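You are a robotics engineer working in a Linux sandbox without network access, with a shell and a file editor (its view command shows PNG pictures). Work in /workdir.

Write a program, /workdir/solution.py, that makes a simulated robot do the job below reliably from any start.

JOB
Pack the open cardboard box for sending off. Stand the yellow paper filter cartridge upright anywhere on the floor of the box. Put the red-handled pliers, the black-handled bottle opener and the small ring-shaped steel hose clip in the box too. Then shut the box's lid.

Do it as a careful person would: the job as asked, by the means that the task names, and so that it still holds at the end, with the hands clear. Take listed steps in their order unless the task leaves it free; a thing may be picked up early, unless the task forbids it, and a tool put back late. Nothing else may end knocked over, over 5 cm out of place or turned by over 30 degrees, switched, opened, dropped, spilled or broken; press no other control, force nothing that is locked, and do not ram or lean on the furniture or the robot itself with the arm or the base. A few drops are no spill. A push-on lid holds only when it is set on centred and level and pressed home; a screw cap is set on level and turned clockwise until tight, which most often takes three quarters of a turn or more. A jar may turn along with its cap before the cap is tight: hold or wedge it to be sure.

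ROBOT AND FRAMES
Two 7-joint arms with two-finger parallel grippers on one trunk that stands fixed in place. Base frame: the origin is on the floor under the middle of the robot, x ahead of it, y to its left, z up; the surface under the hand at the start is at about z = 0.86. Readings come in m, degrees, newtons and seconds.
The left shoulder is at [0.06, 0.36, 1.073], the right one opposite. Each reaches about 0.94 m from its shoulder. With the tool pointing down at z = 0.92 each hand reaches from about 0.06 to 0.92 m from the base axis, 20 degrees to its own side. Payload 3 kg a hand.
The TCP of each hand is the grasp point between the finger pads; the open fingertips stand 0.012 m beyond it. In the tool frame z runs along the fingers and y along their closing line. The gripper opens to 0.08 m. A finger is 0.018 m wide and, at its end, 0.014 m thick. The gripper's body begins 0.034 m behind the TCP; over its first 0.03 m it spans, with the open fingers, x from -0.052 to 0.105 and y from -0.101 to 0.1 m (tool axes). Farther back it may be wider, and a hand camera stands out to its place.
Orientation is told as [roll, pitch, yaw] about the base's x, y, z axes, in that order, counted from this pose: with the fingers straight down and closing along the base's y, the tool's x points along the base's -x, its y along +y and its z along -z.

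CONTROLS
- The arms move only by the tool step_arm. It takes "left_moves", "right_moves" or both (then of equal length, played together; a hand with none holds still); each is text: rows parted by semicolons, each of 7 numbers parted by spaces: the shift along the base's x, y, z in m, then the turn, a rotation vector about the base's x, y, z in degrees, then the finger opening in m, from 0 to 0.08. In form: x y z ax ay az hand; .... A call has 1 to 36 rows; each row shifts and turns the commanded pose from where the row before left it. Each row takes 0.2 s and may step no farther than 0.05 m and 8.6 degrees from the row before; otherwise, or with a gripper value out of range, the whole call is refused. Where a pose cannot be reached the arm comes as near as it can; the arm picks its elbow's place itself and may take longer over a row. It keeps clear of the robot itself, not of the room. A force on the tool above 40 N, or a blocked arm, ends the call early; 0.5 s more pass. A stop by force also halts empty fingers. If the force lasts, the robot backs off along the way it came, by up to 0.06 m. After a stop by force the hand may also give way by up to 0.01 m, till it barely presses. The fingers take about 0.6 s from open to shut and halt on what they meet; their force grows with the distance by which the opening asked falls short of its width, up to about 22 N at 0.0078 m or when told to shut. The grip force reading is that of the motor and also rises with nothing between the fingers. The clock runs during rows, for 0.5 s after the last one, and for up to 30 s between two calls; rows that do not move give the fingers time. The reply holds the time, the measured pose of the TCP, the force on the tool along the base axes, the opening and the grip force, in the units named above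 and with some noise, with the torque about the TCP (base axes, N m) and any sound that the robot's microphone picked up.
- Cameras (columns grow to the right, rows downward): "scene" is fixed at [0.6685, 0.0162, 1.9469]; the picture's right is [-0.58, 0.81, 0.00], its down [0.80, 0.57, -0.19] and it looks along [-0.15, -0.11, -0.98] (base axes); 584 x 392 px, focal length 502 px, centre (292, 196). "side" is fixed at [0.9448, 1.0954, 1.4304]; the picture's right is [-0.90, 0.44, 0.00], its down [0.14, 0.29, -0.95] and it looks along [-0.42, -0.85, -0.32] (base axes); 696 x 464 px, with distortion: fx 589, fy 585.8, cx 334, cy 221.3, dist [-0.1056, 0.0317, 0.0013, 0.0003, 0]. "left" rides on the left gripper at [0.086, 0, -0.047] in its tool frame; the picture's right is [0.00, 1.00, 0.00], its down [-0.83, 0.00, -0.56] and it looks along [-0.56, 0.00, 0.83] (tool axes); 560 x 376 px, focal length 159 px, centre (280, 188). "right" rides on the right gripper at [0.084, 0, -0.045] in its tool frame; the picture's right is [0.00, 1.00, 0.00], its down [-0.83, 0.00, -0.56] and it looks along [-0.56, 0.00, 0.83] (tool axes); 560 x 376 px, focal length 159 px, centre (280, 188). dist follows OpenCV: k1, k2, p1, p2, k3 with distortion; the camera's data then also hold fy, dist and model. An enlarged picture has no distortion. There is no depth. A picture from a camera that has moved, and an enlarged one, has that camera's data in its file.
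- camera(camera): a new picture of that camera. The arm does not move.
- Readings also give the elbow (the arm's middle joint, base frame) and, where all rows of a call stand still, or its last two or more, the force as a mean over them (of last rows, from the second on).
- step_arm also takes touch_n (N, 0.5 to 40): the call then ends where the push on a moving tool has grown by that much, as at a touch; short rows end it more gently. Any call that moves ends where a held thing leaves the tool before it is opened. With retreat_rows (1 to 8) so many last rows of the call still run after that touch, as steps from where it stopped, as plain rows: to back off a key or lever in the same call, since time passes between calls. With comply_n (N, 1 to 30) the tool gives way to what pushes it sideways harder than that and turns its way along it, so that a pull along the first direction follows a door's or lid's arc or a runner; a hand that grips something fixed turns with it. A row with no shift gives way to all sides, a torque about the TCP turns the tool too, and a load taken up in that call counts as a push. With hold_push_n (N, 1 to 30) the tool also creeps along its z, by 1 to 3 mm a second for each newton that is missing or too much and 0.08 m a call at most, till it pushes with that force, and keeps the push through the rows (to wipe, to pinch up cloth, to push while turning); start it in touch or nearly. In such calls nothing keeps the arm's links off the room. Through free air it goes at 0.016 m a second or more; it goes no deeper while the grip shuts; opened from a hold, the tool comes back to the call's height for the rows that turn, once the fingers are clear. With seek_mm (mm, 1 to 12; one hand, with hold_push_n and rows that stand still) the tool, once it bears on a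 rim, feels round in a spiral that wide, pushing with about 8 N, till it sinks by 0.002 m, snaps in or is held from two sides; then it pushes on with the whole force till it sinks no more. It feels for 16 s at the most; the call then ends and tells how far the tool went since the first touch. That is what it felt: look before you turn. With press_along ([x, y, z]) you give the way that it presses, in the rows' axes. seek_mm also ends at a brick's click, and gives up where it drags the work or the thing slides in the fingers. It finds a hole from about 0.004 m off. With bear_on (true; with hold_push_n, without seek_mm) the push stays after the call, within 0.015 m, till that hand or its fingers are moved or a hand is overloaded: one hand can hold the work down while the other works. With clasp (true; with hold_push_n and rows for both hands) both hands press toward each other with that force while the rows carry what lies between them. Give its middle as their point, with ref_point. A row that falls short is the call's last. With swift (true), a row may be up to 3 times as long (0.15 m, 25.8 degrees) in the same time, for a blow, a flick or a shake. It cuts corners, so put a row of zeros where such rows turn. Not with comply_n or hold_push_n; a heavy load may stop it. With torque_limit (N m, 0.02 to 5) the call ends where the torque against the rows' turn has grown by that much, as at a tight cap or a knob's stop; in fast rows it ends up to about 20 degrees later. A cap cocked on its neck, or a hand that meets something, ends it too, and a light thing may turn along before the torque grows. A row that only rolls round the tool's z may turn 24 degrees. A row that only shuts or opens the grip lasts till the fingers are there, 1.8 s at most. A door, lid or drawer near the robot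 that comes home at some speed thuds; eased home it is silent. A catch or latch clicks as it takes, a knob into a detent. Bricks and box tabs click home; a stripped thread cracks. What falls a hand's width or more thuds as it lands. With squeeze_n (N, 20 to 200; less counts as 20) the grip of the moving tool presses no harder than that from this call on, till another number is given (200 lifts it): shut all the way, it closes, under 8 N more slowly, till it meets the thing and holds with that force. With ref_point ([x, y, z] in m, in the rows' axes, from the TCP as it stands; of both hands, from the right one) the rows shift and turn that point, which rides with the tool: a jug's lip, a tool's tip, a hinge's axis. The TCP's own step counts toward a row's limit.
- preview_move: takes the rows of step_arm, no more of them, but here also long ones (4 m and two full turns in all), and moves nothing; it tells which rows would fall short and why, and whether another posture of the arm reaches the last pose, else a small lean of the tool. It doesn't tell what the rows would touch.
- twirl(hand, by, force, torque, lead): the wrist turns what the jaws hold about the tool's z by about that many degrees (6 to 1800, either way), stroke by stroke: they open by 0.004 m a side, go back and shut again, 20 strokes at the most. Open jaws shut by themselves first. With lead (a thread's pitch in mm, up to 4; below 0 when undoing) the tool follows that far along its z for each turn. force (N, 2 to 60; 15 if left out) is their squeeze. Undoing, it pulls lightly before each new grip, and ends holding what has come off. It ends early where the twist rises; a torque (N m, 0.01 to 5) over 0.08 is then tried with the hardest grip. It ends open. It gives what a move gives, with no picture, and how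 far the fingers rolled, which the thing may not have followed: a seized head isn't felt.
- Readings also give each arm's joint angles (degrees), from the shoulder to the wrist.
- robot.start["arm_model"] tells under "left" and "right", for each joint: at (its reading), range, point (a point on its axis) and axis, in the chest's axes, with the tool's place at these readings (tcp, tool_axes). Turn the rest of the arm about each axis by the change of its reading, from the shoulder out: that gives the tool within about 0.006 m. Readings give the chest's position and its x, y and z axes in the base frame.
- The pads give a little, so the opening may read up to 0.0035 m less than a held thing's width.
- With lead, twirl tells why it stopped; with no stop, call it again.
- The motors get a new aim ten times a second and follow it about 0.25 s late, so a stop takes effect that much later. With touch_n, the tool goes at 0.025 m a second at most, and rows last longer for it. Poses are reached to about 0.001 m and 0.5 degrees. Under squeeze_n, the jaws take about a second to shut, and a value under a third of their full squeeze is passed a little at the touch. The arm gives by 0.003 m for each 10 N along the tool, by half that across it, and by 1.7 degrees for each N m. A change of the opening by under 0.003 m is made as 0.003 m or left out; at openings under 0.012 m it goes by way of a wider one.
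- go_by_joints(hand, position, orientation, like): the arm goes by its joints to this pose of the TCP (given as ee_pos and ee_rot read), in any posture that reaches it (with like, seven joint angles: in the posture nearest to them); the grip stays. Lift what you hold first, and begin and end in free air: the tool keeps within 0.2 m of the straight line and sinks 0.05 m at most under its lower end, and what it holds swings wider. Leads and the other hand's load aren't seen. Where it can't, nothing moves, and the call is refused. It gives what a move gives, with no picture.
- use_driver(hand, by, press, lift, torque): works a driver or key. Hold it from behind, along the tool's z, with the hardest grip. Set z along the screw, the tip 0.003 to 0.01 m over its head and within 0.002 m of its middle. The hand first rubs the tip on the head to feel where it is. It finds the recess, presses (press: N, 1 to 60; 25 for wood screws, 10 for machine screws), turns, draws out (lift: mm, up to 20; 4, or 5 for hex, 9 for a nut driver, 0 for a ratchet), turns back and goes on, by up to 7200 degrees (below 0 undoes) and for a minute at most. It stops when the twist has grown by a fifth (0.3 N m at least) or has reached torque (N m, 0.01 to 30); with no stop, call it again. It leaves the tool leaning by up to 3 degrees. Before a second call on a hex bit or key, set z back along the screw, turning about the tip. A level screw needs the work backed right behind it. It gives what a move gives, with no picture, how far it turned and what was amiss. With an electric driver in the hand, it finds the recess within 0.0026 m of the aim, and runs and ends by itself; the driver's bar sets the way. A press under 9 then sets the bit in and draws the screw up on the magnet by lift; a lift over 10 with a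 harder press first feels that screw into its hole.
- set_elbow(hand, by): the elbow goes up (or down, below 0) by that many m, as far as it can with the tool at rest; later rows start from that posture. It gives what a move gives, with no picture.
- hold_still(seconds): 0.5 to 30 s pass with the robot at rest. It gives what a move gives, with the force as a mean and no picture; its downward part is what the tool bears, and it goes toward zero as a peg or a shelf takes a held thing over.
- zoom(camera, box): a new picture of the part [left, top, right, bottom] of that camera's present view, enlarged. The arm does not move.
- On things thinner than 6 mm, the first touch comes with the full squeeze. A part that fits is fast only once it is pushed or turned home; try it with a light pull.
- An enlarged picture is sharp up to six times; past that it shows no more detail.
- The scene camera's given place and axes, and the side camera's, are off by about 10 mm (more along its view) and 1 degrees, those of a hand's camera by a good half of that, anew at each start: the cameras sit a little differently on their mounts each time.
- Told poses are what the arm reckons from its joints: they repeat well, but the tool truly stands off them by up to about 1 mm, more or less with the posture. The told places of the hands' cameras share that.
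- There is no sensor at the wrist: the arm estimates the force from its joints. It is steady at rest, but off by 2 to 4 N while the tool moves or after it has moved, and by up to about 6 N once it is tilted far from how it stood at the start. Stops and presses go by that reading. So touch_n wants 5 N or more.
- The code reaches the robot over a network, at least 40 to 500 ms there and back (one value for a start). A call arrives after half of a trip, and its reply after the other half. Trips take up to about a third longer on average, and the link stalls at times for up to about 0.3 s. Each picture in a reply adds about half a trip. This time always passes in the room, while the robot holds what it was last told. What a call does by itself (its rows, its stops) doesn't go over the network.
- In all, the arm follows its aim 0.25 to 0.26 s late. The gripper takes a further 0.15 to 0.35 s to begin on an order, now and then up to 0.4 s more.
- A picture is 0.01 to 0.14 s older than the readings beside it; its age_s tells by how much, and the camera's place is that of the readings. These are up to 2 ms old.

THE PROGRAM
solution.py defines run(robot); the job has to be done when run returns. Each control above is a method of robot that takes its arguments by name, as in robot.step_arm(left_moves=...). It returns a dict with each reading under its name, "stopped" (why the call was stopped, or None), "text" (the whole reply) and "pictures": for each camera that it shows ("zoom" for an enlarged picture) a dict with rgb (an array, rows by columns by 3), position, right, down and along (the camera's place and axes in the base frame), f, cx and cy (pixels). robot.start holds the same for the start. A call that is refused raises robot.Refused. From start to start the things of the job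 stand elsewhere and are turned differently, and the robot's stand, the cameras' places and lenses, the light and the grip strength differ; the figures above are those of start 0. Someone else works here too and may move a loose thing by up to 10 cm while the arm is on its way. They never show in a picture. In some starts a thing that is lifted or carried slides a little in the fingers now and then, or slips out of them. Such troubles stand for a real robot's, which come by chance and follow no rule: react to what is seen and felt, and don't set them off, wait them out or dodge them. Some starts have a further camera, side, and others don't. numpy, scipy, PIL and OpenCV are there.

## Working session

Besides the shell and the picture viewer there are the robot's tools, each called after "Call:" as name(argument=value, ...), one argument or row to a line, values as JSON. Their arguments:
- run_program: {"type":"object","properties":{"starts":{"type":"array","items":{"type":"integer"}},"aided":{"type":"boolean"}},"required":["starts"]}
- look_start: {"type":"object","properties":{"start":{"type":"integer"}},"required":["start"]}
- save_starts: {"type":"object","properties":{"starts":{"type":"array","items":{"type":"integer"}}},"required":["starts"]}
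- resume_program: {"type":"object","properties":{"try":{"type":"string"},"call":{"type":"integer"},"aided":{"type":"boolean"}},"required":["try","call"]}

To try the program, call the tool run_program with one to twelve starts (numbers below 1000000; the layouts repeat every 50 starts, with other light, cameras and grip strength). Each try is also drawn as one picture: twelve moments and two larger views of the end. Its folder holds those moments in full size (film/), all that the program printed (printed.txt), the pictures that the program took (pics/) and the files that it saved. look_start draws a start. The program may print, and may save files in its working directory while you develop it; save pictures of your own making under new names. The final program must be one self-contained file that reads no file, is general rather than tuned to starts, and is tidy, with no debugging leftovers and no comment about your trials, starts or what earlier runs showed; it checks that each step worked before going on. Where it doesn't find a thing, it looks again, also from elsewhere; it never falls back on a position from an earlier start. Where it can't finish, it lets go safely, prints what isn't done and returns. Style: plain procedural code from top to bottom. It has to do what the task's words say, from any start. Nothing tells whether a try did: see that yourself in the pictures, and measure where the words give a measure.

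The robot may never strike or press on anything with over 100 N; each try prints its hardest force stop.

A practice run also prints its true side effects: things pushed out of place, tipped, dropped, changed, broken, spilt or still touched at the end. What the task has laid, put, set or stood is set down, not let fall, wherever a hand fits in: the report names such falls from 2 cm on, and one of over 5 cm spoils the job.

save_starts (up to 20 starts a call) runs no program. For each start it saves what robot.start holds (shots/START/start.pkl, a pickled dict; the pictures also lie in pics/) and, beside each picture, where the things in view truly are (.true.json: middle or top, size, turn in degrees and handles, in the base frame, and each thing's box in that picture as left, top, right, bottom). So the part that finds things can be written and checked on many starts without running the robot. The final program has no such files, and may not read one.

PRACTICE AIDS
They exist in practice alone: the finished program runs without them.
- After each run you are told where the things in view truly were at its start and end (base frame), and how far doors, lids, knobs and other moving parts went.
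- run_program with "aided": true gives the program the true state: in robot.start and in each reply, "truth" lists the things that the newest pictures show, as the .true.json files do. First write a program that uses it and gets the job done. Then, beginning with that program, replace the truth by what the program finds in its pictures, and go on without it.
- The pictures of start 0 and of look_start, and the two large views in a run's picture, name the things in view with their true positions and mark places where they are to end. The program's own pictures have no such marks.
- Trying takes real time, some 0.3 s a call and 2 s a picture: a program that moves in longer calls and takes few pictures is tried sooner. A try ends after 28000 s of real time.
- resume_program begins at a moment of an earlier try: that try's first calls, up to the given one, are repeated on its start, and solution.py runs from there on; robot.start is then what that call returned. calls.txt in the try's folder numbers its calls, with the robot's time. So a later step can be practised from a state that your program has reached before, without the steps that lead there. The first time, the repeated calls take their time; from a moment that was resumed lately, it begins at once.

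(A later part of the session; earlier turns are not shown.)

```bash
cd /workdir; cat src/c_finding.py
```

```text
# ---------------------------------------------------------------- finding the things

def channels(rgb):
    return np.moveaxis(blur(rgb, 0.8), -1, 0)


def redness(rgb):
    red, green, blue = channels(rgb)
    return np.clip(((red - 2 * green + np.minimum(blue, green)) / (red + 15) - 0.15) / 0.25, 0, 1)


def yellowness(rgb):
    red, green, blue = channels(rgb)
    return np.clip(((green - blue) / (red + 10) - 0.27) / 0.06, 0, 1) * (red > green)


def brownness(rgb):
    red, green, blue = channels(rgb)
    chroma = np.clip(((red - blue) / (red + green + blue + 20) - 0.09) / 0.08, 0, 1)
    return chroma * np.clip((red - blue) / 50, 0, 1) * (1 - redness(rgb))


def gleam(rgb, width, contrast):
    """Bright lines no wider than so many cells: bare steel."""
    light = np.log(blur(rgb[..., 1:].mean(-1), 0.5) + 12)
    return np.clip(cv2.morphologyEx(light, cv2.MORPH_TOPHAT, disc(width / 2)) / contrast, 0, 1)


def hollow(rgb):
    """Dark spots the size of the filter's bore."""
    light = np.log(blur(rgb.mean(-1), 1) + 12)
    return np.clip(cv2.morphologyEx(light, cv2.MORPH_BLACKHAT, disc(13)) / 0.5, 0, 1)


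def not_cardboard(rgb):
    red, green, blue = channels(rgb)
    chroma = (red - blue) / (red + green + blue + 60)
    usual = cv2.medianBlur(np.clip(chroma * 500, 0, 255).astype(np.uint8), 61) / 500
    return np.clip((0.9 - chroma / np.maximum(usual, 0.15)) / 0.4, 0, 1).astype(np.float32)


def steel_on_cardboard(rgb):
    red, _, blue = channels(rgb)
    usual = cv2.medianBlur(blue.astype(np.uint8), 61) + 5.0
    return np.clip((blue / usual - 1.15) / 0.5, 0, 1) * np.clip((blue / (red + 1) - 0.6) / 0.15, 0, 1)


def stroke_distance(points, strokes):
    """Distance from points to strokes (x, y, radius, ...) that are mirrored about the x axis."""
    points = np.stack([points[:, 0], np.abs(points[:, 1])], 1)
    nearest = np.full(len(points), np.inf)
    for stroke in strokes:
        for a, b in itertools.pairwise(np.array(stroke)):
            along = np.clip((points - a[:2]) @ (b - a)[:2] / np.sum((b - a)[:2] ** 2), 0, 1)
            spot = a + along[:, None] * (b - a)
            nearest = np.minimum(nearest, np.linalg.norm(points - spot[:, :2], axis=1) - spot[:, 2])
    return nearest


def stencil(strokes, gap, band, blank=()):
    """Weighted points: the strokes count for a match and a band around them counts against it."""
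    points = lattice(np.arange(-0.11, 0.11, 0.0008), np.arange(-0.08, 0.0801, 0.0008))
    distance = stroke_distance(points, strokes)
    on = distance < 0
    off = (distance > gap) & (distance < gap + band) & (stroke_distance(points, blank) > gap)
    return points[on | off], (on / on.sum() - off / off.sum())[on | off]


PLIERS_HANDLES = [[(-0.08, 0.0208, 0.0065), (-0.05, 0.0213, 0.007), (-0.03, 0.0205, 0.007),
                   (-0.01, 0.0175, 0.0075), (0.009, 0.0148, 0.008)]]
PLIERS_PIVOT = np.array([0.048, 0, 0])
PLIERS_HEAD = [[(0.016, 0.0135, 0.005), (0.037, 0.006, 0.005)], [(0.045, 0, 0.012), (0.07, 0, 0.012), (0.084, 0, 0.006)]]
OPENER_HANDLE = [[(-0.062, 0, 0.009), (-0.045, 0, 0.0115), (0.013, 0, 0.0075)]]
OPENER_HEAD = [[(0.023, 0, 0.004), (0.036, 0, 0.004)],
               [(0.03, 0.006, 0.002), (0.038, 0.0165, 0.002), (0.043, 0.0178, 0.002), (0.058, 0.0178, 0.002),
                (0.063, 0.0155, 0.002), (0.0655, 0.01, 0.002), (0.0655, 0, 0.002)]]
CLIP_BAND = [[(*CLIP_RADIUS * heading(a)[:2], 0.0005) for a in range(0, 181, 10)]]
CLIP_SCREW = [[(0.0255, 0, 0.003), (0.0255, 0.005, 0.003)]]
CLIP_SCREW_ROOM = [[(0.025, 0, 0.0045), (0.025, 0.012, 0.0045)]]
OUTLINES = {'filter': [[(-0.0001, 0, FILTER_RADIUS), (0.0001, 0, FILTER_RADIUS)]],
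            'pliers': PLIERS_HANDLES + PLIERS_HEAD,
            'opener': OPENER_HANDLE + OPENER_HEAD,
            'clip': CLIP_BAND + CLIP_SCREW_ROOM}
FILTER_TOP = [[(*0.0155 * heading(a)[:2], 0.0055) for a in range(0, 181, 15)]]
FILTER_BORE = [[(-0.0001, 0, 0.0055), (0.0001, 0, 0.0055)]]
FLAT_HEIGHT = {'filter': FILTER_HEIGHT, 'pliers': 0.011, 'opener': 0.0095, 'clip': 0.011}
CELL = 0.0008


def flat_cues(name, in_box, spread):
    """What tells a flat thing from its ground: a list of (feature, stencil, share)."""
    if name == 'filter' and in_box:
        return [(not_cardboard, stencil(FILTER_TOP, 0.002, 0.004, OUTLINES['filter']), 1.0)]
    if name == 'filter':
        return [(hollow, stencil(FILTER_BORE, 0.003, 0.009), 1.0)]
    if name == 'pliers':
        handles = placed((PLIERS_PIVOT, turn(Z, -spread)), PLIERS_HANDLES - PLIERS_PIVOT)
        return [(redness, stencil(handles, 0.001, 0.005), 1.0)]
    if name == 'opener' and in_box:
        return [(not_cardboard, stencil(OPENER_HANDLE, 0.002, 0.004, OPENER_HEAD), 0.75),
                (not_cardboard, stencil(OPENER_HEAD, 0.002, 0.004, OPENER_HANDLE), 0.25)]
    if name == 'opener':
        return [(lambda rgb: gleam(rgb, 19, 0.7), stencil(OPENER_HEAD, 0.002, 0.004, OPENER_HANDLE), 1.0)]
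    return [(lambda rgb: gleam(rgb, 5, 0.3), stencil(CLIP_BAND, 0.001, 0.002, CLIP_SCREW_ROOM), 0.8),
            (lambda rgb: gleam(rgb, 19, 0.7), stencil(CLIP_SCREW, 0.002, 0.003, CLIP_BAND + CLIP_SCREW_ROOM), 0.2)]


def feature_map(pics, feature, area, z):
    """A feature of pictures taken from one place, joined into one view from above."""
    joined = 0
    for pic in pics:
        rgb, valid = plan_view(pic, pic['rgb'].astype(np.float32), area, z, CELL)
        joined = np.maximum(joined, feature(rgb) * cv2.erode(valid.astype(np.uint8), disc(2)))
    return joined.astype(np.float32)


def turned(points, degrees):
    return points @ turn(Z, degrees)[:2, :2].T


def find_flat(name, pics, area, ground, spread=0):
    """The best match for a thing lying flat on the ground level within the area.

    The spread is the angle by which each handle of the pliers stands open.
    """
    cues = [(feature_map(pics, feature, area, ground + FLAT_HEIGHT[name]), points, weights * share)
            for feature, (points, weights), share in flat_cues(name, ground > BENCH, spread)]
    origin = np.array([area[0], area[2]])
    thin = 1 if name == 'clip' else 2
    maps = [cv2.blur(image, (thin, thin), anchor=(0, 0))[::thin, ::thin] for image, _, _ in cues]
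    spots = origin + lattice(*map(np.arange, maps[0].shape)) * CELL * thin
    best = (-np.inf, None)
    for yaw in range(0, 360, {'filter': 360, 'clip': 12}.get(name, 5)):
        fit = 0
        for image, (_, points, weights) in zip(maps, cues):
            cells = np.round(turned(points, yaw) / (CELL * thin)).astype(int)
            half = np.abs(cells).max()
            kernel = np.zeros((2 * half + 1, 2 * half + 1), np.float32)
            np.add.at(kernel, tuple((cells + half).T), weights)
            fit = fit + cv2.filter2D(image, -1, kernel, borderType=cv2.BORDER_CONSTANT)
        if fit.max() > best[0]:
            best = (fit.max(), np.append(spots[fit.argmax()], yaw))

    def misfit(place):
        total = 0
        for image, points, weights in cues:
            cells = ((turned(points, place[2]) + place[:2] - origin) / CELL).astype(np.float32)
            total -= cv2.remap(image, cells[None, :, ::-1].copy(), None, cv2.INTER_LINEAR)[0] @ weights
        return total

    (x, y, yaw), score = polish(misfit, best[1], [0.001, 0.001, 2])
    return {'name': name, 'at': np.array([x, y, ground]), 'yaw': wrap(yaw), 'lying': name != 'filter', 'score': score,
            'spread': spread}


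def find_clip_in_box(pic, box, others):
    """The clip, by its band where it lies level on the others, else by a patch of steel that they don't explain."""
    area = around(box_frame(box)[0], 0.14)
    steel = feature_map([pic], steel_on_cardboard, area, FLOOR + 0.016)
    spots = lattice(np.arange(area[0], area[1], CELL), np.arange(area[2], area[3], CELL), [FLOOR])
    free = (np.abs(to_box(box, spots)[:, :2]) < [INNER_X - 0.004, INNER_Y - 0.004]).all(1)
    for thing in others:
        bright = {'pliers': PLIERS_HEAD, 'opener': OUTLINES['opener']}.get(thing['name'], ())
        free &= stroke_distance(placed(inverse(thing_frame(thing)), spots), bright) > 0.006
    steel = blur(steel * free.reshape(steel.shape), 3)
    band = find_flat('clip', [pic], area, FLOOR + 0.015)
    return best_match([dict(band, at=np.append(band['at'][:2], FLOOR)),
                       dict(band, at=spots[steel.argmax()], score=1.1 * steel.max())])


def best_match(things):
    return max(things, key=lambda thing: thing['score'])


def polish(misfit, start, steps, rounds=150):
    """The nearby minimum of a misfit, and the fit there."""
    start, steps = np.asarray(start, float), np.asarray(steps, float)
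    simplex = np.vstack([np.zeros(len(steps)), np.eye(len(steps))])
    result = minimize(lambda change: misfit(start + change * steps), simplex[0], method='Nelder-Mead',
                      options={'initial_simplex': simplex, 'xatol': 0.03, 'fatol': 1e9, 'maxfev': rounds})
    return start + result.x * steps, -float(result.fun)


def paint(mask, pic, points, value=255):
    """Fill the outline of a convex body, as far as it lies in front of the camera."""
    depth = (points - pic['position']) @ pic['along'] - 0.02
    if depth.min() < 0:
        i, j = np.nonzero((depth[:, None] > 0) & (depth < 0))
        points = np.vstack([points[depth > 0], points[i] + (points[j] - points[i]) * (depth[i] / (depth[i] - depth[j]))[:, None]])
    if len(points):
        cv2.fillConvexPoly(mask, cv2.convexHull(np.round(project(pic, points) * 16).astype(np.int32)), value, cv2.LINE_8, 4)


def shrunk(pic, image, factor):
    """A smaller copy of an image of the picture, with the camera data to match."""
    small = cv2.resize(image, None, fx=factor, fy=factor, interpolation=cv2.INTER_AREA)
    return dict(pic, f=pic['f'] * factor, cx=pic['cx'] * factor, cy=pic['cy'] * factor), small


def filter_pleats(pic, shape, at, yaw, lying):
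    """Where the yellow pleats of a standing or lying filter show in the picture."""
    axis, side = (heading(yaw), Z) if lying else (Z, X)
    middle = at + Z * (FILTER_RADIUS if lying else FILTER_HEIGHT / 2)
    angles = np.linspace(0, 2 * np.pi, 24, endpoint=False)[:, None]
    ring = FILTER_RADIUS * (np.cos(angles) * side + np.sin(angles) * np.cross(axis, side))
    ends = [middle + sign * (FILTER_HEIGHT / 2 - 0.003) * axis for sign in (1, -1)]
    mask = np.zeros(shape, np.uint8)
    paint(mask, pic, np.vstack([end + 0.97 * ring for end in ends]))
    for end in ends:
        if (pic['position'] - end) @ (end - middle) > 0:
            paint(mask, pic, end + ring, 0)
    return mask > 0


def find_filter(pics, area, ground):
    """The filter, standing or lying, whose pleats best explain a patch of yellow within the area."""
    best = {'name': 'filter', 'score': 0.0}
    for pic in pics:
        gap = 0.003 * pic['f'] / (pic['position'][2] - ground)
        yellow = cv2.morphologyEx((yellowness(pic['rgb']) > 0.5).astype(np.uint8), cv2.MORPH_CLOSE, disc(gap))
        count, labels, stats, middles = cv2.connectedComponentsWithStats(yellow)
        for k in range(1, count):
            spot = onto_level(pic, middles[k], ground + 0.025)
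            size = pic['f'] / ((spot - pic['position']) @ pic['along'])
            if not (within(spot, area) and 1.2e-4 < stats[k, cv2.CC_STAT_AREA] / size ** 2 < 5e-3):
                continue
            left, top = np.maximum(middles[k] - 0.09 * size, 0).astype(int)
            patch = (labels == k)[top:top + int(0.18 * size), left:left + int(0.18 * size)].astype(np.float32)
            near, patch = shrunk(dict(pic, cx=pic['cx'] - left, cy=pic['cy'] - top), patch, min(1, 1500 / size))
            away = heading(bearing(spot - pic['position']))
            guesses = [(spot + 0.018 * away, 0, False)] + [(spot, yaw, True) for yaw in range(0, 180, 45)]
            for guess, yaw, lying in guesses:
                def misfit(place):
                    pleats = filter_pleats(near, patch.shape, np.append(place[:2], ground), place[2], lying)
                    shared = patch[pleats].sum()
                    return -shared / (patch.sum() + pleats.sum() - shared)

                (x, y, yaw), score = polish(misfit, [guess[0], guess[1], yaw], [0.005, 0.005, 15])
                if score > best['score']:
                    best = {'name': 'filter', 'at': np.array([x, y, ground]), 'yaw': yaw * lying, 'lying': lying,
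                            'score': score}
    return best


def within(point, area):
    return area[0] < point[0] < area[1] and area[2] < point[1] < area[3]


def around(point, reach):
    return point[0] - reach, point[0] + reach, point[1] - reach, point[1] + reach


# ---------------------------------------------------------------- finding the box

def card_slab(root, edge, root_x, edge_x):
    """Corners of a card between two lines that run along the box's x, with its half widths there."""
    normal = np.cross(X, edge - root) / np.linalg.norm(edge - root)
    return np.array([end + a * half * X + b * CARD / 2 * normal
                     for end, half in ((root, root_x), (edge, edge_x)) for a in (-1, 1) for b in (-1, 1)])


def box_outline(pic, shape, box):
    mask = np.zeros(shape, np.uint8)
    edge = lid_edge(box['lid'])
    flap = card_slab(edge, flap_edge(box['lid'], box['flap']), FLAP_ROOT_X, FLAP_EDGE_X)
    body = np.vstack([lattice([-BOX_X, BOX_X], [-BOX_BACK, BOX_BACK], [BENCH, RIM]),
                      lattice([-BOX_X, BOX_X], [BOX_FRONT], [BENCH, FRONT_RIM])])
    for part in (body, card_slab(HINGE, edge, LID_X, LID_X), flap):
        paint(mask, pic, from_box(box, part))
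    return mask


def brown_views(pics, factor, width):
    """Pictures scored so that cardboard counts for and all else against; with a width, near edges only."""
    views = []
    for pic in pics:
        small, brown = shrunk(pic, brownness(pic['rgb']), factor)
        seen = np.ones(brown.shape, np.uint8)
        for part in pic['blind']:
            paint(seen, small, part, 0)
        usual = blur(brown * seen, width) / (blur(seen, width) + 1e-6) if width else 0.4
        views.append((small, ((brown - usual) * seen).astype(np.float32)))
    return views


def fit_box(views, box, steps, rounds=400):
    """The box with the values named in steps changed so that its outline fits the views best."""
    def misfit(values):
        trial = dict(box, **dict(zip(steps, values)))
        trial['lid'], trial['flap'] = max(trial['lid'], 0), np.clip(trial['flap'], 0, FLAP_TUCKED)
        beyond = abs(trial['lid'] - dict(zip(steps, values)).get('lid', trial['lid']))
        return beyond - sum(score[box_outline(pic, score.shape, trial) > 0].sum() for pic, score in views)

    values, score = polish(misfit, [box[key] for key in steps], list(steps.values()), rounds)
    box = dict(box, **dict(zip(steps, values)), score=score)
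    return dict(box, lid=max(box['lid'], 0), flap=np.clip(box['flap'], 0, FLAP_TUCKED))


def box_agreement(pics, box):
    """The share of a band along the box's outline that is cardboard inside and something else outside."""
    agree = []
    for pic, score in brown_views(pics, 0.5, 0):
        outline = box_outline(pic, score.shape, box)
        band = (cv2.morphologyEx(outline, cv2.MORPH_GRADIENT, disc(5)) > 0) & (score != 0)
        agree.append(((outline > 0) == (score > 0))[band])
    return np.concatenate(agree + [np.zeros(5)]).mean()


def find_box(pics, lid, flap):
    """The box, from wide pictures taken at several places and a guess at the angles of its lid and flap."""
    views = brown_views(pics, 0.4, 0)
    pic, score = max(views, key=lambda view: np.sum(view[1] > 0))
    count, _, stats, middles = cv2.connectedComponentsWithStats((score > 0).astype(np.uint8))
    spot = onto_level(pic, middles[1 + stats[1:, cv2.CC_STAT_AREA].argmax() if count > 1 else 0], RIM + 0.02)
    fits = []
    for yaw in range(0, 360, 30):
        x, y, _ = spot - 0.05 * heading(yaw + 90)
        box = {'x': x, 'y': y, 'yaw': yaw, 'lid': lid, 'flap': flap}
        fits.append(fit_box(views, box, {'x': 0.03, 'y': 0.03, 'yaw': 12, 'lid': 8}, 120))
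    return refine_box(pics, max(fits, key=lambda fit: fit['score']), ('lid', 'flap'))


def refine_box(pics, box, hinges=()):
    """The box with its place, and the angles of these hinges, measured anew."""
    steps = {'x': 0.001, 'y': 0.001, 'yaw': 0.5} | {hinge: {'lid': 1, 'flap': 3}[hinge] for hinge in hinges}
    for factor, width, scale in ((0.5, 0, 4), (1, 5, 1.5), (1, 2.5, 0.6)):
        box = fit_box(brown_views(pics, factor, width), box, {key: step * scale for key, step in steps.items()})
    return dict(box, score=box_agreement(pics, box))


# ---------------------------------------------------------------- finding free bench

SHARED_AREA, ROOM_CELL = (0.38, 0.8, -0.26, 0.4), 0.0015


def room_map(pics):
    """For each cell of the area that both arms reach, how far it is from anything but bare bench."""
    bare = joined_texture(pics, SHARED_AREA, ROOM_CELL)[1]
    bare[[0, -1]] = bare[:, [0, -1]] = False
    return cv2.distanceTransform(bare.astype(np.uint8), cv2.DIST_L2, 5) * ROOM_CELL
```

```bash
cd /workdir; cat src/d_room.py src/e_plans.py
```

```text
# ---------------------------------------------------------------- room for the arm

DOWN = np.diag([-1.0, 1, -1])
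SIDE = {'left': 1, 'right': -1}
UPPER_ARM, FOREARM, ELBOW_BEND, WRIST_BACK, WRIST_ASIDE = 0.3266, 0.3928, 0.0825, 0.207, 0.088
MOST_STRETCH, MOST_TWIST = 0.69, 148
AMPLE = 0.03
BARRED = 100.0
HEIGHT = {'filter': FILTER_HEIGHT, 'pliers': 0.016, 'opener': 0.023, 'clip': 0.012}


def tool_axes(yaw, lean=(0, 0, 0)):
    return Rotation.from_rotvec(np.radians(lean)).as_matrix() @ turn(Z, yaw) @ DOWN


def yaw_and_lean(axes):
    """The inverse of tool_axes: a turn about the vertical, then a level rotation vector."""
    axis = np.cross(axes[:, 2], Z)
    lean = axis * np.arctan2(np.linalg.norm(axis), -axes[2, 2]) / max(np.linalg.norm(axis), 1e-9)
    return bearing(-Rotation.from_rotvec(-lean).apply(axes[:, 0])), np.degrees(lean)


def twist(world, hand, pose):
    """How far the last joint stands from the middle of its range."""
    return wrap(yaw_and_lean(pose[1])[0] - bearing(pose[0] - world['shoulder'][hand]) + 45 * SIDE[hand])


def wrist_centre(world, hand, pose):
    behind = pose[0] - WRIST_BACK * pose[1][:, 2]
    inward = (world['shoulder'][hand] - behind) * [1, 1, 0]
    inward -= (inward @ pose[1][:, 2]) * pose[1][:, 2]
    return behind + WRIST_ASIDE * inward / np.linalg.norm(inward)


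def stretch(world, hand, pose):
    return np.linalg.norm(wrist_centre(world, hand, pose) - world['shoulder'][hand])


def strain(world, hand, pose):
    """How awkward a pose is for an arm; BARRED out of its reach."""
    length, angle = stretch(world, hand, pose), abs(twist(world, hand, pose))
    refused = any(hand == other and np.allclose(pose[0], position, atol=0.03) and np.allclose(pose[1], axes, atol=0.15)
                  for other, (position, axes) in world['unreached'])
    if refused or not 0.22 < length < MOST_STRETCH or angle > MOST_TWIST or pose[1][2, 2] > -0.55:
        return BARRED
    return 0.4 * max(0, length - 0.65) / 0.04 + 0.4 * max(0, angle - 120) / 30 + 0.1 * angle / 150


def block(x, y, z, radius=0.0):
    """A prism: a block over these ranges, widened by the radius in its own x-y plane."""
    spans = np.array([x, y, z], float)
    return spans.mean(1), np.eye(3), np.ptp(spans, axis=1) / 2, radius


def bar(start, end, across, half_width, radius):
    """A prism from one point to another, round in the plane square to across."""
    along = (end - start) / np.linalg.norm(end - start)
    across = across - (across @ along) * along
    across /= np.linalg.norm(across)
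    half = np.array([np.linalg.norm(end - start) / 2, 0, half_width])
    return (start + end) / 2, np.stack([along, np.cross(across, along), across], 1), half, radius


def moved(pose, prisms):
    return [(*compose(pose, (middle, axes)), half, radius) for middle, axes, half, radius in prisms]


HAND = [block((-0.02, 0.02), (-0.094, 0.094), (-0.04, -0.034)),
        block((-0.026, 0.026), (-0.1, 0.1), (-0.046, -0.04)),
        block((-0.032, 0.032), (-0.104, 0.104), (-0.105, -0.046)),
        block((-0.052, -0.03), (-0.018, 0.018), (-0.082, -0.044)),
        block((0.03, 0.11), (-0.025, 0.025), (-0.1, -0.051)),
        block((0, 0), (-0.06, 0.06), (-0.16, -0.11), 0.032),
        block((0, 0), (0, 0), (-0.21, -0.1), 0.048)]
FINGER = [(0.009, 0.0155, (-0.008, 0.012)), (0.0105, 0.021, (-0.02, -0.008)), (0.0105, 0.026, (-0.034, -0.02))]


def finger_prisms(pose, opening):
    return moved(pose, [block((-width, width), (side * opening / 2, side * (opening / 2 + depth)), span)
                        for width, depth, span in FINGER for side in (-1, 1)])


def link_prisms(world, hand, pose):
    """The wrist and the forearm, with the elbow up."""
    shoulder, wrist = world['shoulder'][hand], wrist_centre(world, hand, pose)
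    length = np.linalg.norm(wrist - shoulder)
    along, across = (wrist - shoulder) / length, heading(bearing(wrist - shoulder) - 90)
    ahead = min((UPPER_ARM ** 2 - FOREARM ** 2 + length ** 2) / (2 * length), UPPER_ARM)
    elbow = shoulder + ahead * along + np.sqrt(UPPER_ARM ** 2 - ahead ** 2) * np.cross(across, along)
    elbow += ELBOW_BEND * np.cross(across, wrist - elbow) / FOREARM
    inner = 0.035 * SIDE[hand] * across
    return [bar(pose[0] - WRIST_BACK * pose[1][:, 2], wrist, across, 0.06, 0.052),
            bar(wrist + inner, elbow + inner, across, 0.095, 0.056)]


def thing_prisms(name, frame):
    height = (0, HEIGHT[name])
    if name == 'pliers':
        parts = [block((-0.08, -0.01), (-0.021, 0.021), height, 0.007), block((-0.01, 0.012), (-0.016, 0.016), height, 0.007),
                 block((0.02, 0.078), (0, 0), height, 0.0125)]
    elif name == 'opener':
        parts = [block((-0.06, 0.012), (0, 0), height, 0.0105), block((0.04, 0.058), (-0.01, 0.01), height, 0.01),
                 block((0.012, 0.04), (0, 0), height, 0.007)]
    else:
        parts = [block((0, 0), (0, 0), height, FILTER_RADIUS if name == 'filter' else CLIP_RADIUS + 0.004)]
    return moved(frame, parts)


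def thing_frame(thing):
    """The pose of a thing's foot; the filter's z runs along its axis."""
    if thing['name'] == 'filter' and thing['lying']:
        foot = thing['at'] + FILTER_RADIUS * Z - FILTER_HEIGHT / 2 * heading(thing['yaw'])
        return foot, turn(Z, thing['yaw']) @ turn(Y, 90)
    return thing['at'], turn(Z, thing['yaw'])


def thing_points(thing):
    flat = lattice(np.arange(-0.09, 0.095, 0.003), np.arange(-0.03, 0.031, 0.003))
    flat = flat[stroke_distance(flat, OUTLINES[thing['name']]) < 0.0015]
    levels = spaced(0.006, HEIGHT[thing['name']], 0.011)
    return placed(thing_frame(thing), np.vstack([np.insert(flat, 2, z, axis=1) for z in levels]))


def box_points(box):
    xs, ys = spaced(-INNER_X, INNER_X, 0.003), spaced(INNER_FRONT, INNER_Y, 0.004)
    depths = np.array([0, 0.006, 0.014, 0.024, 0.036, 0.05])
    edge = lid_edge(box['lid'])
    lid = HINGE + np.append(np.arange(0, 0.03, 0.002), spaced(0.03, LID, 0.008))[:, None] * card_direction(box['lid'])
    cards = np.vstack([lid, spaced(edge, flap_edge(box['lid'], box['flap']), 0.006)]) + CARD * card_direction(box['lid'] - 90)
    return from_box(box, np.vstack([lattice(xs, [BOX_FRONT, INNER_FRONT], FRONT_RIM - depths),
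                                    lattice(xs, [INNER_Y], RIM - depths),
                                    lattice([-BOX_X, -INNER_X, INNER_X, BOX_X], ys, RIM - depths),
                                    (cards[:, None] + xs[:, None] * X).reshape(-1, 3)]))


def obstacles(world, but=None, names=HEIGHT, with_box=True):
    """Points on the box and the things, as three rows."""
    parts = [thing_points(thing) for name, thing in world['things'].items() if name != but and name in names]
    parts += [box_points(world['box'])] if with_box and world['box'] else []
    return np.ascontiguousarray(np.vstack(parts + [np.zeros((0, 3))]).T)


def gap(prisms, points):
    """The least distance between the prisms and the points, or AMPLE; below 0 where they meet."""
    least = AMPLE
    for middle, axes, half, radius in prisms:
        extent = np.abs(axes) @ (half + [radius, radius, 0]) + max(least, 0)
        near = points[:, (np.abs(points - middle[:, None]) < extent[:, None]).all(0)]
        if near.size:
            beyond = np.abs(axes.T @ (near - middle[:, None])) - half[:, None]
            aside = np.hypot(*np.maximum(beyond[:2], 0)) + np.minimum(beyond[:2].max(0), 0) - radius
            apart = np.hypot(np.maximum(aside, 0), np.maximum(beyond[2], 0)) + np.minimum(np.maximum(aside, beyond[2]), 0)
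            least = min(least, apart.min())
    return least


def lowest(prisms):
    return min(middle[2] - np.abs(axes[2]) @ half - radius * np.linalg.norm(axes[2, :2])
               for middle, axes, half, radius in prisms)


def arm_gap(world, hand, pose, opening, points):
    body = moved(pose, HAND) + link_prisms(world, hand, pose)
    return min(gap(finger_prisms(pose, opening) + body, points), lowest(body) - BENCH)


def crowding(distance, wanted):
    """The cost of a gap that is less than wanted."""
    return max(0, 1 - distance / wanted) ** 2 + BARRED * (np.clip(1.5 - distance / 0.001, 0, None))

# ---------------------------------------------------------------- choosing grips and places

HOVER, NEAR = 0.07, 0.035
OPEN, SHUT, PLAY = 0.08, 0.0, 0.006
DETOUR = 1.5
ROUND = ('filter', 'clip')


def make_grip(x, z, width, cost, flip=0, pitch=0):
    """A way to hold a thing: the tool's pose in the thing's frame, and the width between the pads."""
    deeper = max(0, 0.012 * (np.cos(np.radians(pitch)) - 1) + 0.009 * abs(np.sin(np.radians(pitch))))
    return {'pose': (np.array([x, 0, z + deeper]), tool_axes(flip) @ turn(Y, pitch)), 'width': width,
            'cost': cost + min(abs(pitch), 45) / 80, 'packs': cost == 0}


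def bar_grips(z, spots):
    return [make_grip(x, z, width, cost + 0.2 * (pitch != 0), flip, pitch)
            for x, width, cost in spots for flip in (0, 180) for pitch in (0, 28, -28, 42, -42)]


RIGHTING = [make_grip(0, 0.036, 0.044, 0.2, 0, pitch) for pitch in (38, -38)]
GRIPS = {'filter': [make_grip(0, 0.044, 0.044, 0, 0, pitch) for pitch in (0, 25, -25)] + RIGHTING
                   + [make_grip(0, 0.025, 0.044, 2, 0, pitch) for pitch in (90, -90)],
         'pliers': bar_grips(0.016, [(0.003, 0.048, 0), (-0.007, 0.05, 0.5)]),
         'opener': bar_grips(0.017, [(-0.013, 0.021, 0), (-0.028, 0.022, 0.6), (0.002, 0.018, 0.6)]),
         'clip': [make_grip(0, 0.015, 0.045, 0.2 * (abs(pitch) > 30), 0, pitch) for pitch in (0, 28, -28, 42, -42)]}

# Where each thing goes (x, y, yaw and roll in the box's frame; or the mirror image), and how far it may stray.
SLOTS = {'filter': (0.063, 0.022, 0, 0, 0.008), 'pliers': (0.002, -0.007, -31, 6, 0.02),
         'opener': (-0.041, -0.027, -18, 2, 0.03), 'clip': (-0.028, 0.012, 0, 0, 0.06)}


def like_frames(thing):
    """The frames in which a thing may be taken, with costs for touching the clip's screw or upending the filter."""
    name, frame = thing['name'], thing_frame(thing)
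    spins = {'filter': range(0, 360, 180 if thing['lying'] else 15), 'clip': range(0, 360, 12)}.get(name, [0])
    frames = [(compose(frame, (np.zeros(3), turn(Z, spin))), 0.8 * (name == 'clip' and abs(wrap(spin, 180)) > 25))
              for spin in spins]
    if name == 'filter' and thing['lying']:
        frames += [(compose(other, (FILTER_HEIGHT * Z, turn(Y, 180))), 10) for other, _ in frames]
    return frames


def backed(pose, distance):
    return shifted(pose, -distance * pose[1][:, 2])


def cheapest(options, extra):
    """Of (cost, option) pairs, the one that is cheapest with an extra cost, which is worked out only as needed."""
    best = (BARRED, None)
    for cost, option in sorted(options, key=lambda pair: pair[0]):
        if cost >= best[0]:
            break
        best = min(best, (cost + extra(option), option), key=lambda pair: pair[0])
    return best


def best_pick(world, hand, thing, grip, points):
    """The cost of taking a thing by a grip, and how: the opening, the pose and two poses on the way to it."""
    def extra(pick):
        way = [pick['pose'], backed(pick['pose'], NEAR / 2), pick['near']]
        least = AMPLE
        for step in way + [shifted(pick['hover'], rise * Z) for rise in (0, 0.03, 0.06, 0.1, 0.14)]:
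            least = min(least, arm_gap(world, hand, step, pick['opening'], points))
            if least < 0.003:
                return BARRED
        return 3 * crowding(least, 0.015)

    options = []
    width = grip['width'] + 2 * PLIERS_PIVOT[0] * np.radians(thing.get('spread', 0))
    for frame, spin_cost in like_frames(thing):
        pose = compose(frame, grip['pose'])
        near = NEAR * (1 + (thing['name'] == 'filter' and thing['lying'])) / max(-pose[1][2, 2], 0.5)
        for beyond in (HOVER - NEAR, 2 * HOVER - NEAR)[:1 + (pose[1][2, 2] > -0.95)]:
            way = {'hover': backed(pose, near + beyond), 'near': backed(pose, near), 'pose': pose}
            cost = grip['cost'] + spin_cost + 0.3 * (beyond > HOVER) + max(strain(world, hand, way[key]) for key in ('hover', 'pose'))
            options += [(cost + narrow, dict(way, opening=min(width + play, OPEN))) for play, narrow in ((0.034, 0), (0.016, 0.4))]
    return cheapest(options, extra)


def best_packing(world, hand, name, grip, spots=None):
    """The cost, the tool's pose and the spot for putting a held thing in the box.

    A spot is the thing's x, y and yaw in the box, and its lift and roll when it is let go: the
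    gripper's body is longer than the box is wide, so it has to stay above the rim and off the lid.
    """
    box, side = world['box'], world['side']
    everything = obstacles(world, name)
    tall = obstacles(world, name, ['filter'])
    flat = obstacles(world, name, ['pliers', 'opener', 'clip'], False)
    slot_x, slot_y, slot_yaw, slot_roll, stray = SLOTS[name]

    def frames(spot):
        lying = compose(box_frame(box), (np.array([spot[0], spot[1], FLOOR]), turn(Z, spot[2])))
        held = lying if name == 'filter' else compose(lying, (spot[3] * Z, turn(X, spot[4])))
        return lying, compose(held, grip['pose'])

    def effort(spot):
        pose = frames(spot)[1]
        off_slot = np.hypot(spot[0] - side * slot_x, spot[1] - slot_y)
        return (max(strain(world, hand, pose), strain(world, hand, shifted(pose, HOVER * Z))) + (off_slot / stray) ** 2
                + (name != 'filter') * (10 * abs(spot[3]) + (max(0, spot[3] - 0.0175) / 0.003) ** 2 + (spot[4] / 25) ** 2))

    def tightness(spot):
        lying, pose = frames(spot)
        outline = thing_prisms(name, lying)
        overlap = np.clip(1 - gap(outline[:1], flat) / 0.005, 0, 3)
        return (1.5 * crowding(gap(finger_prisms(pose, grip['width'] + PLAY), everything), 0.008)
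                + 2.5 * crowding(gap(moved(pose, HAND), everything), 0.006)
                + 2 * crowding(gap(link_prisms(world, hand, pose), tall), 0.015)
                + 2 * crowding(gap(outline, tall), 0.009 if name == 'pliers' else 0.012) + (0.02 if name == 'clip' else 0.5) * overlap)

    if spots is None:
        spots = [(side * slot_x, slot_y - nearer, yaw, 0.018, side * slot_roll) for nearer in (0, 0.008)
                 for yaw in (range(0, 360, 15) if name in ROUND else [90 + side * (slot_yaw - 90)])]
    options = [(effort(spot), spot) for spot in spots]
    cost, spot = cheapest(options, tightness)
    if spot is None:
        cost, spot = min(options)
        if cost >= BARRED:
            return BARRED, None, None
    spot, fit = polish(lambda trial: effort(trial) + tightness(trial), spot, [0.003, 0.002, 2, 0.001, 1], 200)
    return -fit, frames(spot)[1], tuple(spot)


def best_set_down(world, plan):
    """The cost and the tool's pose for setting a held thing on free bench, from where it can be packed."""
    name, hand, grip = plan['name'], plan['hand'], plan['grip']
    points = obstacles(world, name)
    lying = name == 'filter' and grip['pose'][1][2, 2] > -0.5
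    outline = thing_points({'name': name, 'at': np.zeros(3), 'yaw': 0, 'lying': False})[::7]
    sequels = [(0, packer, other) for packer in SIDE for other in RIGHTING] if lying else plan['packings']
    options = []
    for x, y, yaw in lattice(np.arange(0.51, 0.7, 0.03), np.arange(-0.15, 0.31, 0.03), range(0, 360, 30)):
        thing = {'name': name, 'at': np.array([x, y, BENCH]), 'yaw': yaw, 'lying': lying}
        room = bench_room(world, placed((thing['at'], turn(Z, yaw)), outline)).min()
        pose = compose(thing_frame(thing), grip['pose'])
        if room < 0.008 or strain(world, hand, pose) >= BARRED:
            continue
        cost = strain(world, hand, shifted(pose, HOVER * Z)) + 2 * crowding(room, 0.045)
        for packing, packer, other in sequels:
            facing = bearing(thing['at'] - world['shoulder'][packer]) if name in ROUND and not lying else yaw
            later = compose(thing_frame(dict(thing, yaw=facing)), other['pose'])
            onward = min(packing + 2 * strain(world, packer, backed(later, HOVER)), 10)
            options.append((cost + onward + other['cost'], (pose, packer, later)))

    def extra(option):
        pose, packer, later = option
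        mine = min(arm_gap(world, hand, shifted(pose, rise * Z), grip['width'] + 0.02, points) for rise in (0, 0.05, 0.1))
        return 2 * crowding(mine, 0.02) + min(2 * crowding(arm_gap(world, packer, later, 0.07, points), 0.025), 10)

    cost, option = cheapest(options, extra)
    return cost, option and option[0]


def bench_room(world, points):
    """How far the points are from anything but bare bench."""
    cells = np.round((points[:, :2] - SHARED_AREA[::2]) / ROOM_CELL).astype(int)
    return world['room'][tuple(np.clip(cells, 0, np.array(world['room'].shape) - 1).T)]


def plan_move(world, thing, detour):
    """The hand, grip and pose to take a thing by, and whether it goes straight to the box.

    The detour is the cost of setting it down on the way.
    """
    name = thing['name']
    points = obstacles(world, name)
    packings, plans = [], []
    for hand, grip in itertools.product(SIDE, GRIPS[name]):
        packing = best_packing(world, hand, name, grip)[0] if grip['packs'] else BARRED
        packings += [(packing, hand, grip)] * int(packing < BARRED)
        cost, pick = best_pick(world, hand, thing, grip, points)
        if pick:
            plans.append((cost, packing, dict(pick, name=name, hand=hand, grip=grip, packings=packings)))
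    indirect = detour + min([BARRED] + [packing for packing, _, _ in packings])
    cost, packing, plan = min(plans, key=lambda plan: plan[0] + min(plan[1], indirect), default=(BARRED, BARRED, None))
    if cost + min(packing, indirect) >= BARRED:
        world['unreached'].clear()
        raise Failed(f'no hand has room to move the {name}')
    return dict(plan, direct=packing < indirect, cost=cost + min(packing, indirect))


def choose_side(world):
    """The end of the box for the filter with which the filter and the pliers are easiest to pack."""
    def cost(side):
        total = 0
        for name in ('filter', 'pliers'):
            try:
                total += plan_move(dict(world, side=side), world['things'][name], DETOUR)['cost']
            except (Failed, KeyError):
                total += BARRED
        return total

    return min((1, -1), key=cost)
```

```bash
cd /workdir; cat src/f_moves.py src/g_survey.py
```

```text
# ---------------------------------------------------------------- moving and looking

TOUCH = 7
LOWEST_CARRY = 0.94
# A held thing is gripped only so far, so that the fingers don't snap shut and flick it away if it slips.
SQUEEZE = 0.0055


def tool_pose(world, hand):
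    readings = world['readings']
    axes = Rotation.from_euler('xyz', readings[f'{hand}_ee_rot'], degrees=True).as_matrix() @ DOWN
    return np.array(readings[f'{hand}_ee_pos']), axes


def opening_of(world, hand):
    return world['readings'][f'{hand}_opening']


def holding(world, hand):
    return world['held'] is not None and world['held']['hand'] == hand


def load_prisms(world, hand, pose):
    held = world['held']
    return thing_prisms(held['name'], compose(pose, inverse(held['grip']['pose']))) if holding(world, hand) else []


def held_thing(world, ground):
    """The held thing as it would be on the ground level under the hand."""
    held = world['held']
    at, axes = compose(tool_pose(world, held['hand']), inverse(held['grip']['pose']))
    tipped = held['name'] == 'filter' and axes[2, 2] < 0.5
    at = at + tipped * FILTER_HEIGHT / 2 * axes[:, 2]
    lying = tipped or held['name'] != 'filter'
    return {'name': held['name'], 'at': np.append(at[:2], ground), 'yaw': bearing(axes[:, 2 * tipped]) * lying,
            'lying': lying, 'score': 1.0}


def check_held(world, hand):
    held, stopped = world['held'], world['readings']['stopped'] or ''
    if holding(world, hand) and ('left the tool' in stopped or opening_of(world, hand) < held['grip']['width'] - 0.8 * SQUEEZE):
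        world['last seen'][held['name']], world['held'] = held_thing(world, BENCH), None
        raise Failed(f"the {held['name']} slipped out of the fingers")


def set_opening(world, hand, opening):
    world['asked'][hand] = min(opening, OPEN)
    world['readings'] = world['robot'].step_arm(**{f'{hand}_moves': f"0 0 0 0 0 0 {world['asked'][hand]:.4f}"})


def follow(world, hand, way, step, **options):
    """Move through the poses in steps no longer than this; tells why the arm stopped early, if it did."""
    rows = []
    for start, end in itertools.pairwise([tool_pose(world, hand)] + way):
        change = np.append(end[0] - start[0], np.degrees(Rotation.from_matrix(end[1] @ start[1].T).as_rotvec()))
        count = int(np.ceil(max(np.linalg.norm(change[:3]) / step, np.linalg.norm(change[3:]) / 8, 1)))
        rows += [' '.join(f'{value:.5f}' for value in (*change / count, world['asked'][hand]))] * count
    for first in range(0, len(rows), 36):
        moves = {f'{hand}_moves': ';'.join(rows[first:first + 36])}
        if f'{hand} hand would fall short' in world['robot'].preview_move(**moves):
            world['unreached'].append((hand, way[-1]))
            raise Failed(f'the {hand} arm cannot reach a pose')
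        world['readings'] = world['robot'].step_arm(**moves, **options)
        check_held(world, hand)
        if world['readings']['stopped']:
            return world['readings']['stopped']
    return None


def go_in(world, hand, way, step):
    """Feel the way into a tight place, noting where it began; tells why the arm stopped early, if it did."""
    world['way out'] = world['way out'] or (hand, tool_pose(world, hand))
    return follow(world, hand, way, step, touch_n=TOUCH)


def back_out(world):
    """Leave a tight place, with the fingers as they are."""
    if world['way out']:
        hand, pose = world['way out']
        follow(world, hand, [pose], 0.015)
        world['way out'] = None


def keep_elbow_up(world, hand):
    """Raise the elbow where it has drifted to one side."""
    shoulder = world['shoulder'][hand]
    across = heading(bearing(tool_pose(world, hand)[0] - shoulder) + 90)
    if abs((world['readings'][f'{hand}_elbow'] - shoulder) @ across) > 0.06:
        world['readings'] = world['robot'].set_elbow(hand=hand, by=0.2)


def within_reach(world, hand, pose):
    """The pose, drawn toward the shoulder as far as is needed to reach it."""
    inward = 0.004 * heading(bearing(world['shoulder'][hand] - pose[0]))
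    while stretch(world, hand, pose) > MOST_STRETCH:
        pose = shifted(pose, inward)
    return pose


def route(world, hand, start, goal, level):
    """Poses that lead up to the level, across and down, with the last joint staying within its range."""
    first, last = (np.hstack([pose[0], twist(world, hand, pose), yaw_and_lean(pose[1])[1]]) for pose in (start, goal))
    high_first, high_last = first.copy(), last.copy()
    high_first[2], high_last[2] = max(first[2], level), max(last[2], level)
    way = []
    for a, b in itertools.pairwise([first, high_first, high_last, last]):
        count = int(np.ceil(max(np.linalg.norm((b - a)[:3]) / 0.03, np.linalg.norm((b - a)[3:]) / 6)))
        for values in np.linspace(a, b, count + 1)[1:]:
            yaw = values[3] + bearing(values[:3] - world['shoulder'][hand]) - 45 * SIDE[hand]
            way.append(within_reach(world, hand, (values[:3], tool_axes(yaw, values[4:]))))
    return way


def cross_over(world, hand, goal, opening):
    """Go to a pose by the lowest way that is clear; empty fingers take this opening."""
    back_out(world)
    held = world['held'] if holding(world, hand) else None
    points = obstacles(world)
    width = opening_of(world, hand) if held else max(opening, opening_of(world, hand))

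    def room(pose):
        return min(arm_gap(world, hand, pose, width, points), gap(load_prisms(world, hand, pose), points))

    start = tool_pose(world, hand)
    wanted = min(0.025, room(start), room(goal)) - 0.003
    levels = list(np.arange(LOWEST_CARRY, 1.25, 0.03))
    if np.linalg.norm(goal[0] - start[0]) < 0.03:
        levels.insert(0, 0)
    best = (-np.inf, None)
    for level in levels:
        way = route(world, hand, start, goal, level)
        best = max(best, (min(map(room, way), default=AMPLE), way), key=lambda pair: pair[0])
        if best[0] >= wanted:
            break
    if best[0] < min(wanted, 0.003):
        world['unreached'].append((hand, goal))
        raise Failed(f'the {hand} arm has no clear way')
    if not held:
        world['asked'][hand] = opening
    stopped = follow(world, hand, best[1], 0.016 if held else 0.04)
    if stopped:
        raise Failed(f'the {hand} arm stopped on its way: {stopped}')
    keep_elbow_up(world, hand)


def park(world, hands):
    """Take those of these hands that are over the bench up and out to their own sides."""
    for hand in sorted(world['out'] & set(hands)):
        cross_over(world, hand, (np.array([0.4, 0.56 * SIDE[hand], 1.25]), tool_axes(0)), OPEN)
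        world['out'].remove(hand)


def travel(world, hand, goal, opening=OPEN):
    """Go to a pose, with the other arm out of the way."""
    park(world, set(SIDE) - {hand})
    world['out'].add(hand)
    cross_over(world, hand, goal, opening)


def look(world, hand, points=None):
    """A picture from a hand's camera, with the parts that block its view; with points, enlarged to hold just these."""
    pose = tool_pose(world, hand)
    if points is None:
        pic = world['robot'].camera(camera=hand)['pictures'][hand]
    else:
        lens = world['lens'][hand]
        position, axes = compose(pose, lens['mount'])
        pixels = project(dict(lens, position=position, right=axes[:, 0], down=axes[:, 1], along=axes[:, 2]), points)
        size = np.array(lens['rgb'].shape[1::-1])
        low = np.clip(pixels.min(0) - 4, 0, size - 60)
        high = np.clip(pixels.max(0) + 4, low + 60, size)
        pic = world['robot'].zoom(camera=hand, box=[int(value) for value in (*low, *high)])['pictures']['zoom']
    prisms = finger_prisms(pose, opening_of(world, hand)) + moved(pose, HAND[:3]) + load_prisms(world, hand, pose)
    blind = [placed((middle, axes), lattice(*[[-1, 1]] * 3) * (half + [radius, radius, 0] + 0.003))
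             for middle, axes, half, radius in prisms]
    return dict(balanced(remount(pic, world['mounting'][hand]), world['gains'][hand]), blind=blind)


def corners(area, z=BENCH + 0.01):
    return lattice(area[:2], area[2:], [z])


def nearest_hand(world, point):
    return min(SIDE, key=lambda hand: np.linalg.norm(world['shoulder'][hand] - point))


def go_and_face(world, hand, target, turned_by, slant, distance):
    """Put the upright hand where its camera sees the target from so far and so much off the vertical."""
    yaw = bearing(target - world['shoulder'][hand]) + turned_by
    eye = target + distance * (np.cos(np.radians(slant)) * Z - np.sin(np.radians(slant)) * heading(yaw))
    pose = shifted((eye, tool_axes(yaw)), -tool_axes(yaw) @ world['lens'][hand]['mount'][0])
    travel(world, hand, within_reach(world, hand, pose))

# ---------------------------------------------------------------- keeping track of the box and the things

# Places (x, y, z, yaw) from which the left hand looks over the bench; the right hand's are their mirror images.
STATIONS = [(0.55, 0.38, 1.27, 0), (0.55, 0.0, 1.26, 0), (0.6, 0.14, 1.21, -90)]
MORE_STATIONS = [(0.56, 0.3, 1.2, 75), (0.45, 0.1, 1.2, -40), (0.68, 0.2, 1.17, -150), (0.42, 0.3, 1.2, -70)]
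LIKELY = {'filter': 0.45, 'pliers': 0.55, 'opener': 0.5, 'clip': 0.55}
SURE = 0.75
BOX_FITS = 0.8


def new_world(robot):
    start = robot.start
    world = {'robot': robot, 'readings': start, 'asked': dict.fromkeys(SIDE, OPEN), 'out': set(SIDE), 'way out': None,
             'unreached': [], 'box': None, 'side': 1, 'things': {}, 'held': None, 'last seen': {}, 'room': None,
             'shoulder': {}, 'lens': {}, 'mounting': dict.fromkeys(SIDE, np.zeros(6)), 'gains': dict.fromkeys(SIDE, np.ones(3))}
    for hand in SIDE:
        pic = start['pictures'][hand]
        world['shoulder'][hand] = np.add(start['chest position'], start['arm_model'][hand]['point'][0])
        world['lens'][hand] = dict(pic, mount=compose(inverse(tool_pose(world, hand)), (pic['position'], camera_axes(pic))))
    return world


def look_from(world, hand, station):
    """A wide picture from a station, then four enlarged ones, and the area of the bench that these show."""
    x, y, z, yaw = station
    pose = np.array([x, y * SIDE[hand], z]), tool_axes(yaw * SIDE[hand])
    travel(world, hand, within_reach(world, hand, pose))
    under = tool_pose(world, hand)[0] * [1, 1, 0], turn(Z, yaw * SIDE[hand])
    tiles = [placed(under, corners(around(middle, 0.12))) for middle in lattice([-0.09, 0.15], [-0.115, 0.115])]
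    low, high = np.min(tiles, (0, 1)), np.max(tiles, (0, 1))
    return [look(world, hand)] + [look(world, hand, tile) for tile in tiles], (low[0], high[0], low[1], high[1])


def calibrated_views(world, hand):
    """Look from the stations until the hand's camera is calibrated; gives the corrected views."""
    views = [look_from(world, hand, station) for station in STATIONS[:-1]]
    world['gains'][hand] = grey_gains([pics[0] for pics, _ in views])
    views = [([balanced(pic, world['gains'][hand]) for pic in pics], area) for pics, area in views]
    for station in STATIONS[-1:] + MORE_STATIONS:
        views.append(look_from(world, hand, station))
        error, count = mounting_error([pics for pics, _ in views], (0.33, 0.95, *sorted([-0.3 * SIDE[hand], 0.6 * SIDE[hand]])))
        if count >= 60:
            break
    world['mounting'][hand] = error
    return [([remount(pic, error) for pic in pics], area) for pics, area in views]


def over_box(world, point):
    return bool((np.abs(to_box(world['box'], point)[:2]) < [INNER_X, INNER_Y]).all())


def is_inside(thing):
    return thing['at'][2] > (BENCH + FLOOR) / 2


def on_bench(world, name, pics, area):
    """The best match for a thing on the bench."""
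    thing = find_filter(pics, area, BENCH) if name == 'filter' else find_flat(name, pics, area, BENCH)
    if name == 'pliers' and 0.25 < thing['score'] < SURE:
        thing = best_match([thing] + [find_flat(name, pics, area, BENCH, spread) for spread in (3, 6, 9, 12, 16, 20)])
    return dict(thing, score=0.0) if thing['score'] and over_box(world, thing['at']) else thing


def in_box(world, name, pic):
    """The best match for a thing in the box."""
    area = around(box_frame(world['box'])[0], 0.14)
    if name == 'clip':
        return find_clip_in_box(pic, world['box'], filter(is_inside, world['things'].values()))
    thing = find_flat(name, [pic], area, FLOOR)
    if name == 'filter' and thing['score'] < SURE:
        thing = find_filter([pic], area, FLOOR)
    return thing if thing['score'] and over_box(world, thing['at']) else dict(thing, score=0.0)


def close_look(world, hand, thing):
    """The best match for a thing that is thought to be under the hand."""
    name = thing['name']
    pic = look(world, hand, corners(around(thing['at'], 0.08 if name in ROUND else 0.12)))
    if is_inside(thing):
        return in_box(world, name, pic)
    match = on_bench(world, name, [pic], around(thing['at'], 0.18))
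    if name == 'filter' and match['score'] < SURE and not thing['lying']:
        return best_match([match, find_flat(name, [pic], around(thing['at'], 0.035), BENCH)])
    return match


def accept_box(world, box):
    """Take a new measurement of the box, with what is in it riding along; a poor fit puts the box in doubt."""
    if box['score'] < BOX_FITS:
        world['box']['score'] = 0.0
        raise Failed('the box is not as it was last seen')
    for thing in filter(is_inside, world['things'].values()):
        thing['at'] = from_box(box, to_box(world['box'], thing['at']))
        thing['yaw'] += (box['yaw'] - world['box']['yaw']) * thing['lying']
    world['box'] = box


def locate_box(world, pics):
    """Find the box in wide pictures, taking more of them until it fits."""
    guess = world['box'] or {'lid': 125.0, 'flap': 60.0}
    for station in STATIONS + MORE_STATIONS:
        box = find_box(pics, guess['lid'], guess['flap']) if len(pics) > 2 else {'score': 0.0}
        if box['score'] > BOX_FITS:
            accept_box(world, box)
            return
        pics.append(look_from(world, 'right', station)[0][0])
    raise Failed('the box was not found')


def box_hand(world):
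    return nearest_hand(world, box_frame(world['box'])[0])


def measure_box(world):
    """Measure the box's place and the angles of its lid and flap from two sides."""
    if world['box']['score'] < BOX_FITS:
        locate_box(world, [])
    hand, box, pics = box_hand(world), world['box'], []
    ends = np.vstack([lattice([0], [BOX_FRONT, BOX_BACK], [BENCH, RIM]), lid_edge(box['lid']), flap_edge(box['lid'], box['flap'])])
    bounds = (ends[:, None] + lattice([-BOX_X - 0.02, BOX_X + 0.02], [-0.02, 0.02], [0])).reshape(-1, 3)
    for turned_by in (-50, 50):
        go_and_face(world, hand, from_box(box, [0, 0.03, 0.95]), turned_by, 22, 0.37)
        pics.append(look(world, hand, from_box(box, bounds)))
    accept_box(world, refine_box(pics, box, ('lid', 'flap')))


def look_into_box(world, turned_by=0):
    """A picture of the box's floor from above; the box's place is measured in it anew."""
    hand, box = box_hand(world), world['box']
    go_and_face(world, hand, from_box(box, [0, 0, FLOOR]), turned_by, 7, 0.35)
    pic = look(world, hand, from_box(box, lattice([-0.14, 0.14], [-0.095, 0.095], [RIM])))
    accept_box(world, refine_box([pic], box))
    return pic


def survey(world):
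    views = {hand: calibrated_views(world, hand) for hand in SIDE}
    locate_box(world, [pics[0] for pics, _ in views['right'] + views['left'][1:]])
    for name in HEIGHT:
        for pics, area in views['left'] + views['right']:
            thing = on_bench(world, name, pics[1:], area)
            if thing['score'] > world['things'].get(name, {'score': LIKELY[name]})['score']:
                world['things'][name] = thing
            if thing['score'] > SURE:
                break
    measure_box(world)


def forget(world, name):
    world['last seen'][name] = world['things'].pop(name)


def note(world, thing):
    """Take a match for the thing if it is good enough. A filter that has fallen over points away from where it stood."""
    name = thing['name']
    if thing['score'] < LIKELY[name]:
        return False
    before = world['things'].get(name) or world['last seen'].get(name)
    if name == 'filter' and thing['lying'] and before:
        top = before['yaw'] if before['lying'] else bearing(thing['at'] - before['at'])
        thing['yaw'] = top + wrap(thing['yaw'] - top, 180)
    world['things'][name] = thing
    return True


def search(world, name):
    """Look for a thing where it was last seen, then in the box, then all over the bench."""
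    last = world['last seen'].get(name)
    if last:
        near = np.append(last['at'][:2], BENCH)
        hand, area = nearest_hand(world, near), around(near, 0.19)
        go_and_face(world, hand, near, 0, 25, 0.35)
        if note(world, on_bench(world, name, [look(world, hand, corners(area))], area)):
            return
    for turned_by in (0, 60):
        if note(world, in_box(world, name, look_into_box(world, turned_by))):
            return
    for hand, station in [*itertools.product(SIDE, STATIONS), *itertools.product(SIDE, MORE_STATIONS)]:
        with contextlib.suppress(Failed):
            pics, area = look_from(world, hand, station)
            if note(world, on_bench(world, name, pics[1:], area)):
                return
    if name == 'filter' or not last or not over_box(world, last['at']):
        raise Missing(f'the {name} was not found')
    print(f'the {name} went into the box and is nowhere on the bench, so it must lie covered')
    world['things'][name] = dict(last, at=np.append(last['at'][:2], FLOOR), score=0.0)


def check_contents(world):
    """Look into the box for all that was seen or put in it."""
    pic = look_into_box(world)
    for name in HEIGHT:
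        thing = world['things'].get(name)
        if thing and is_inside(thing) and thing['score'] and not note(world, in_box(world, name, pic)):
            forget(world, name)
```

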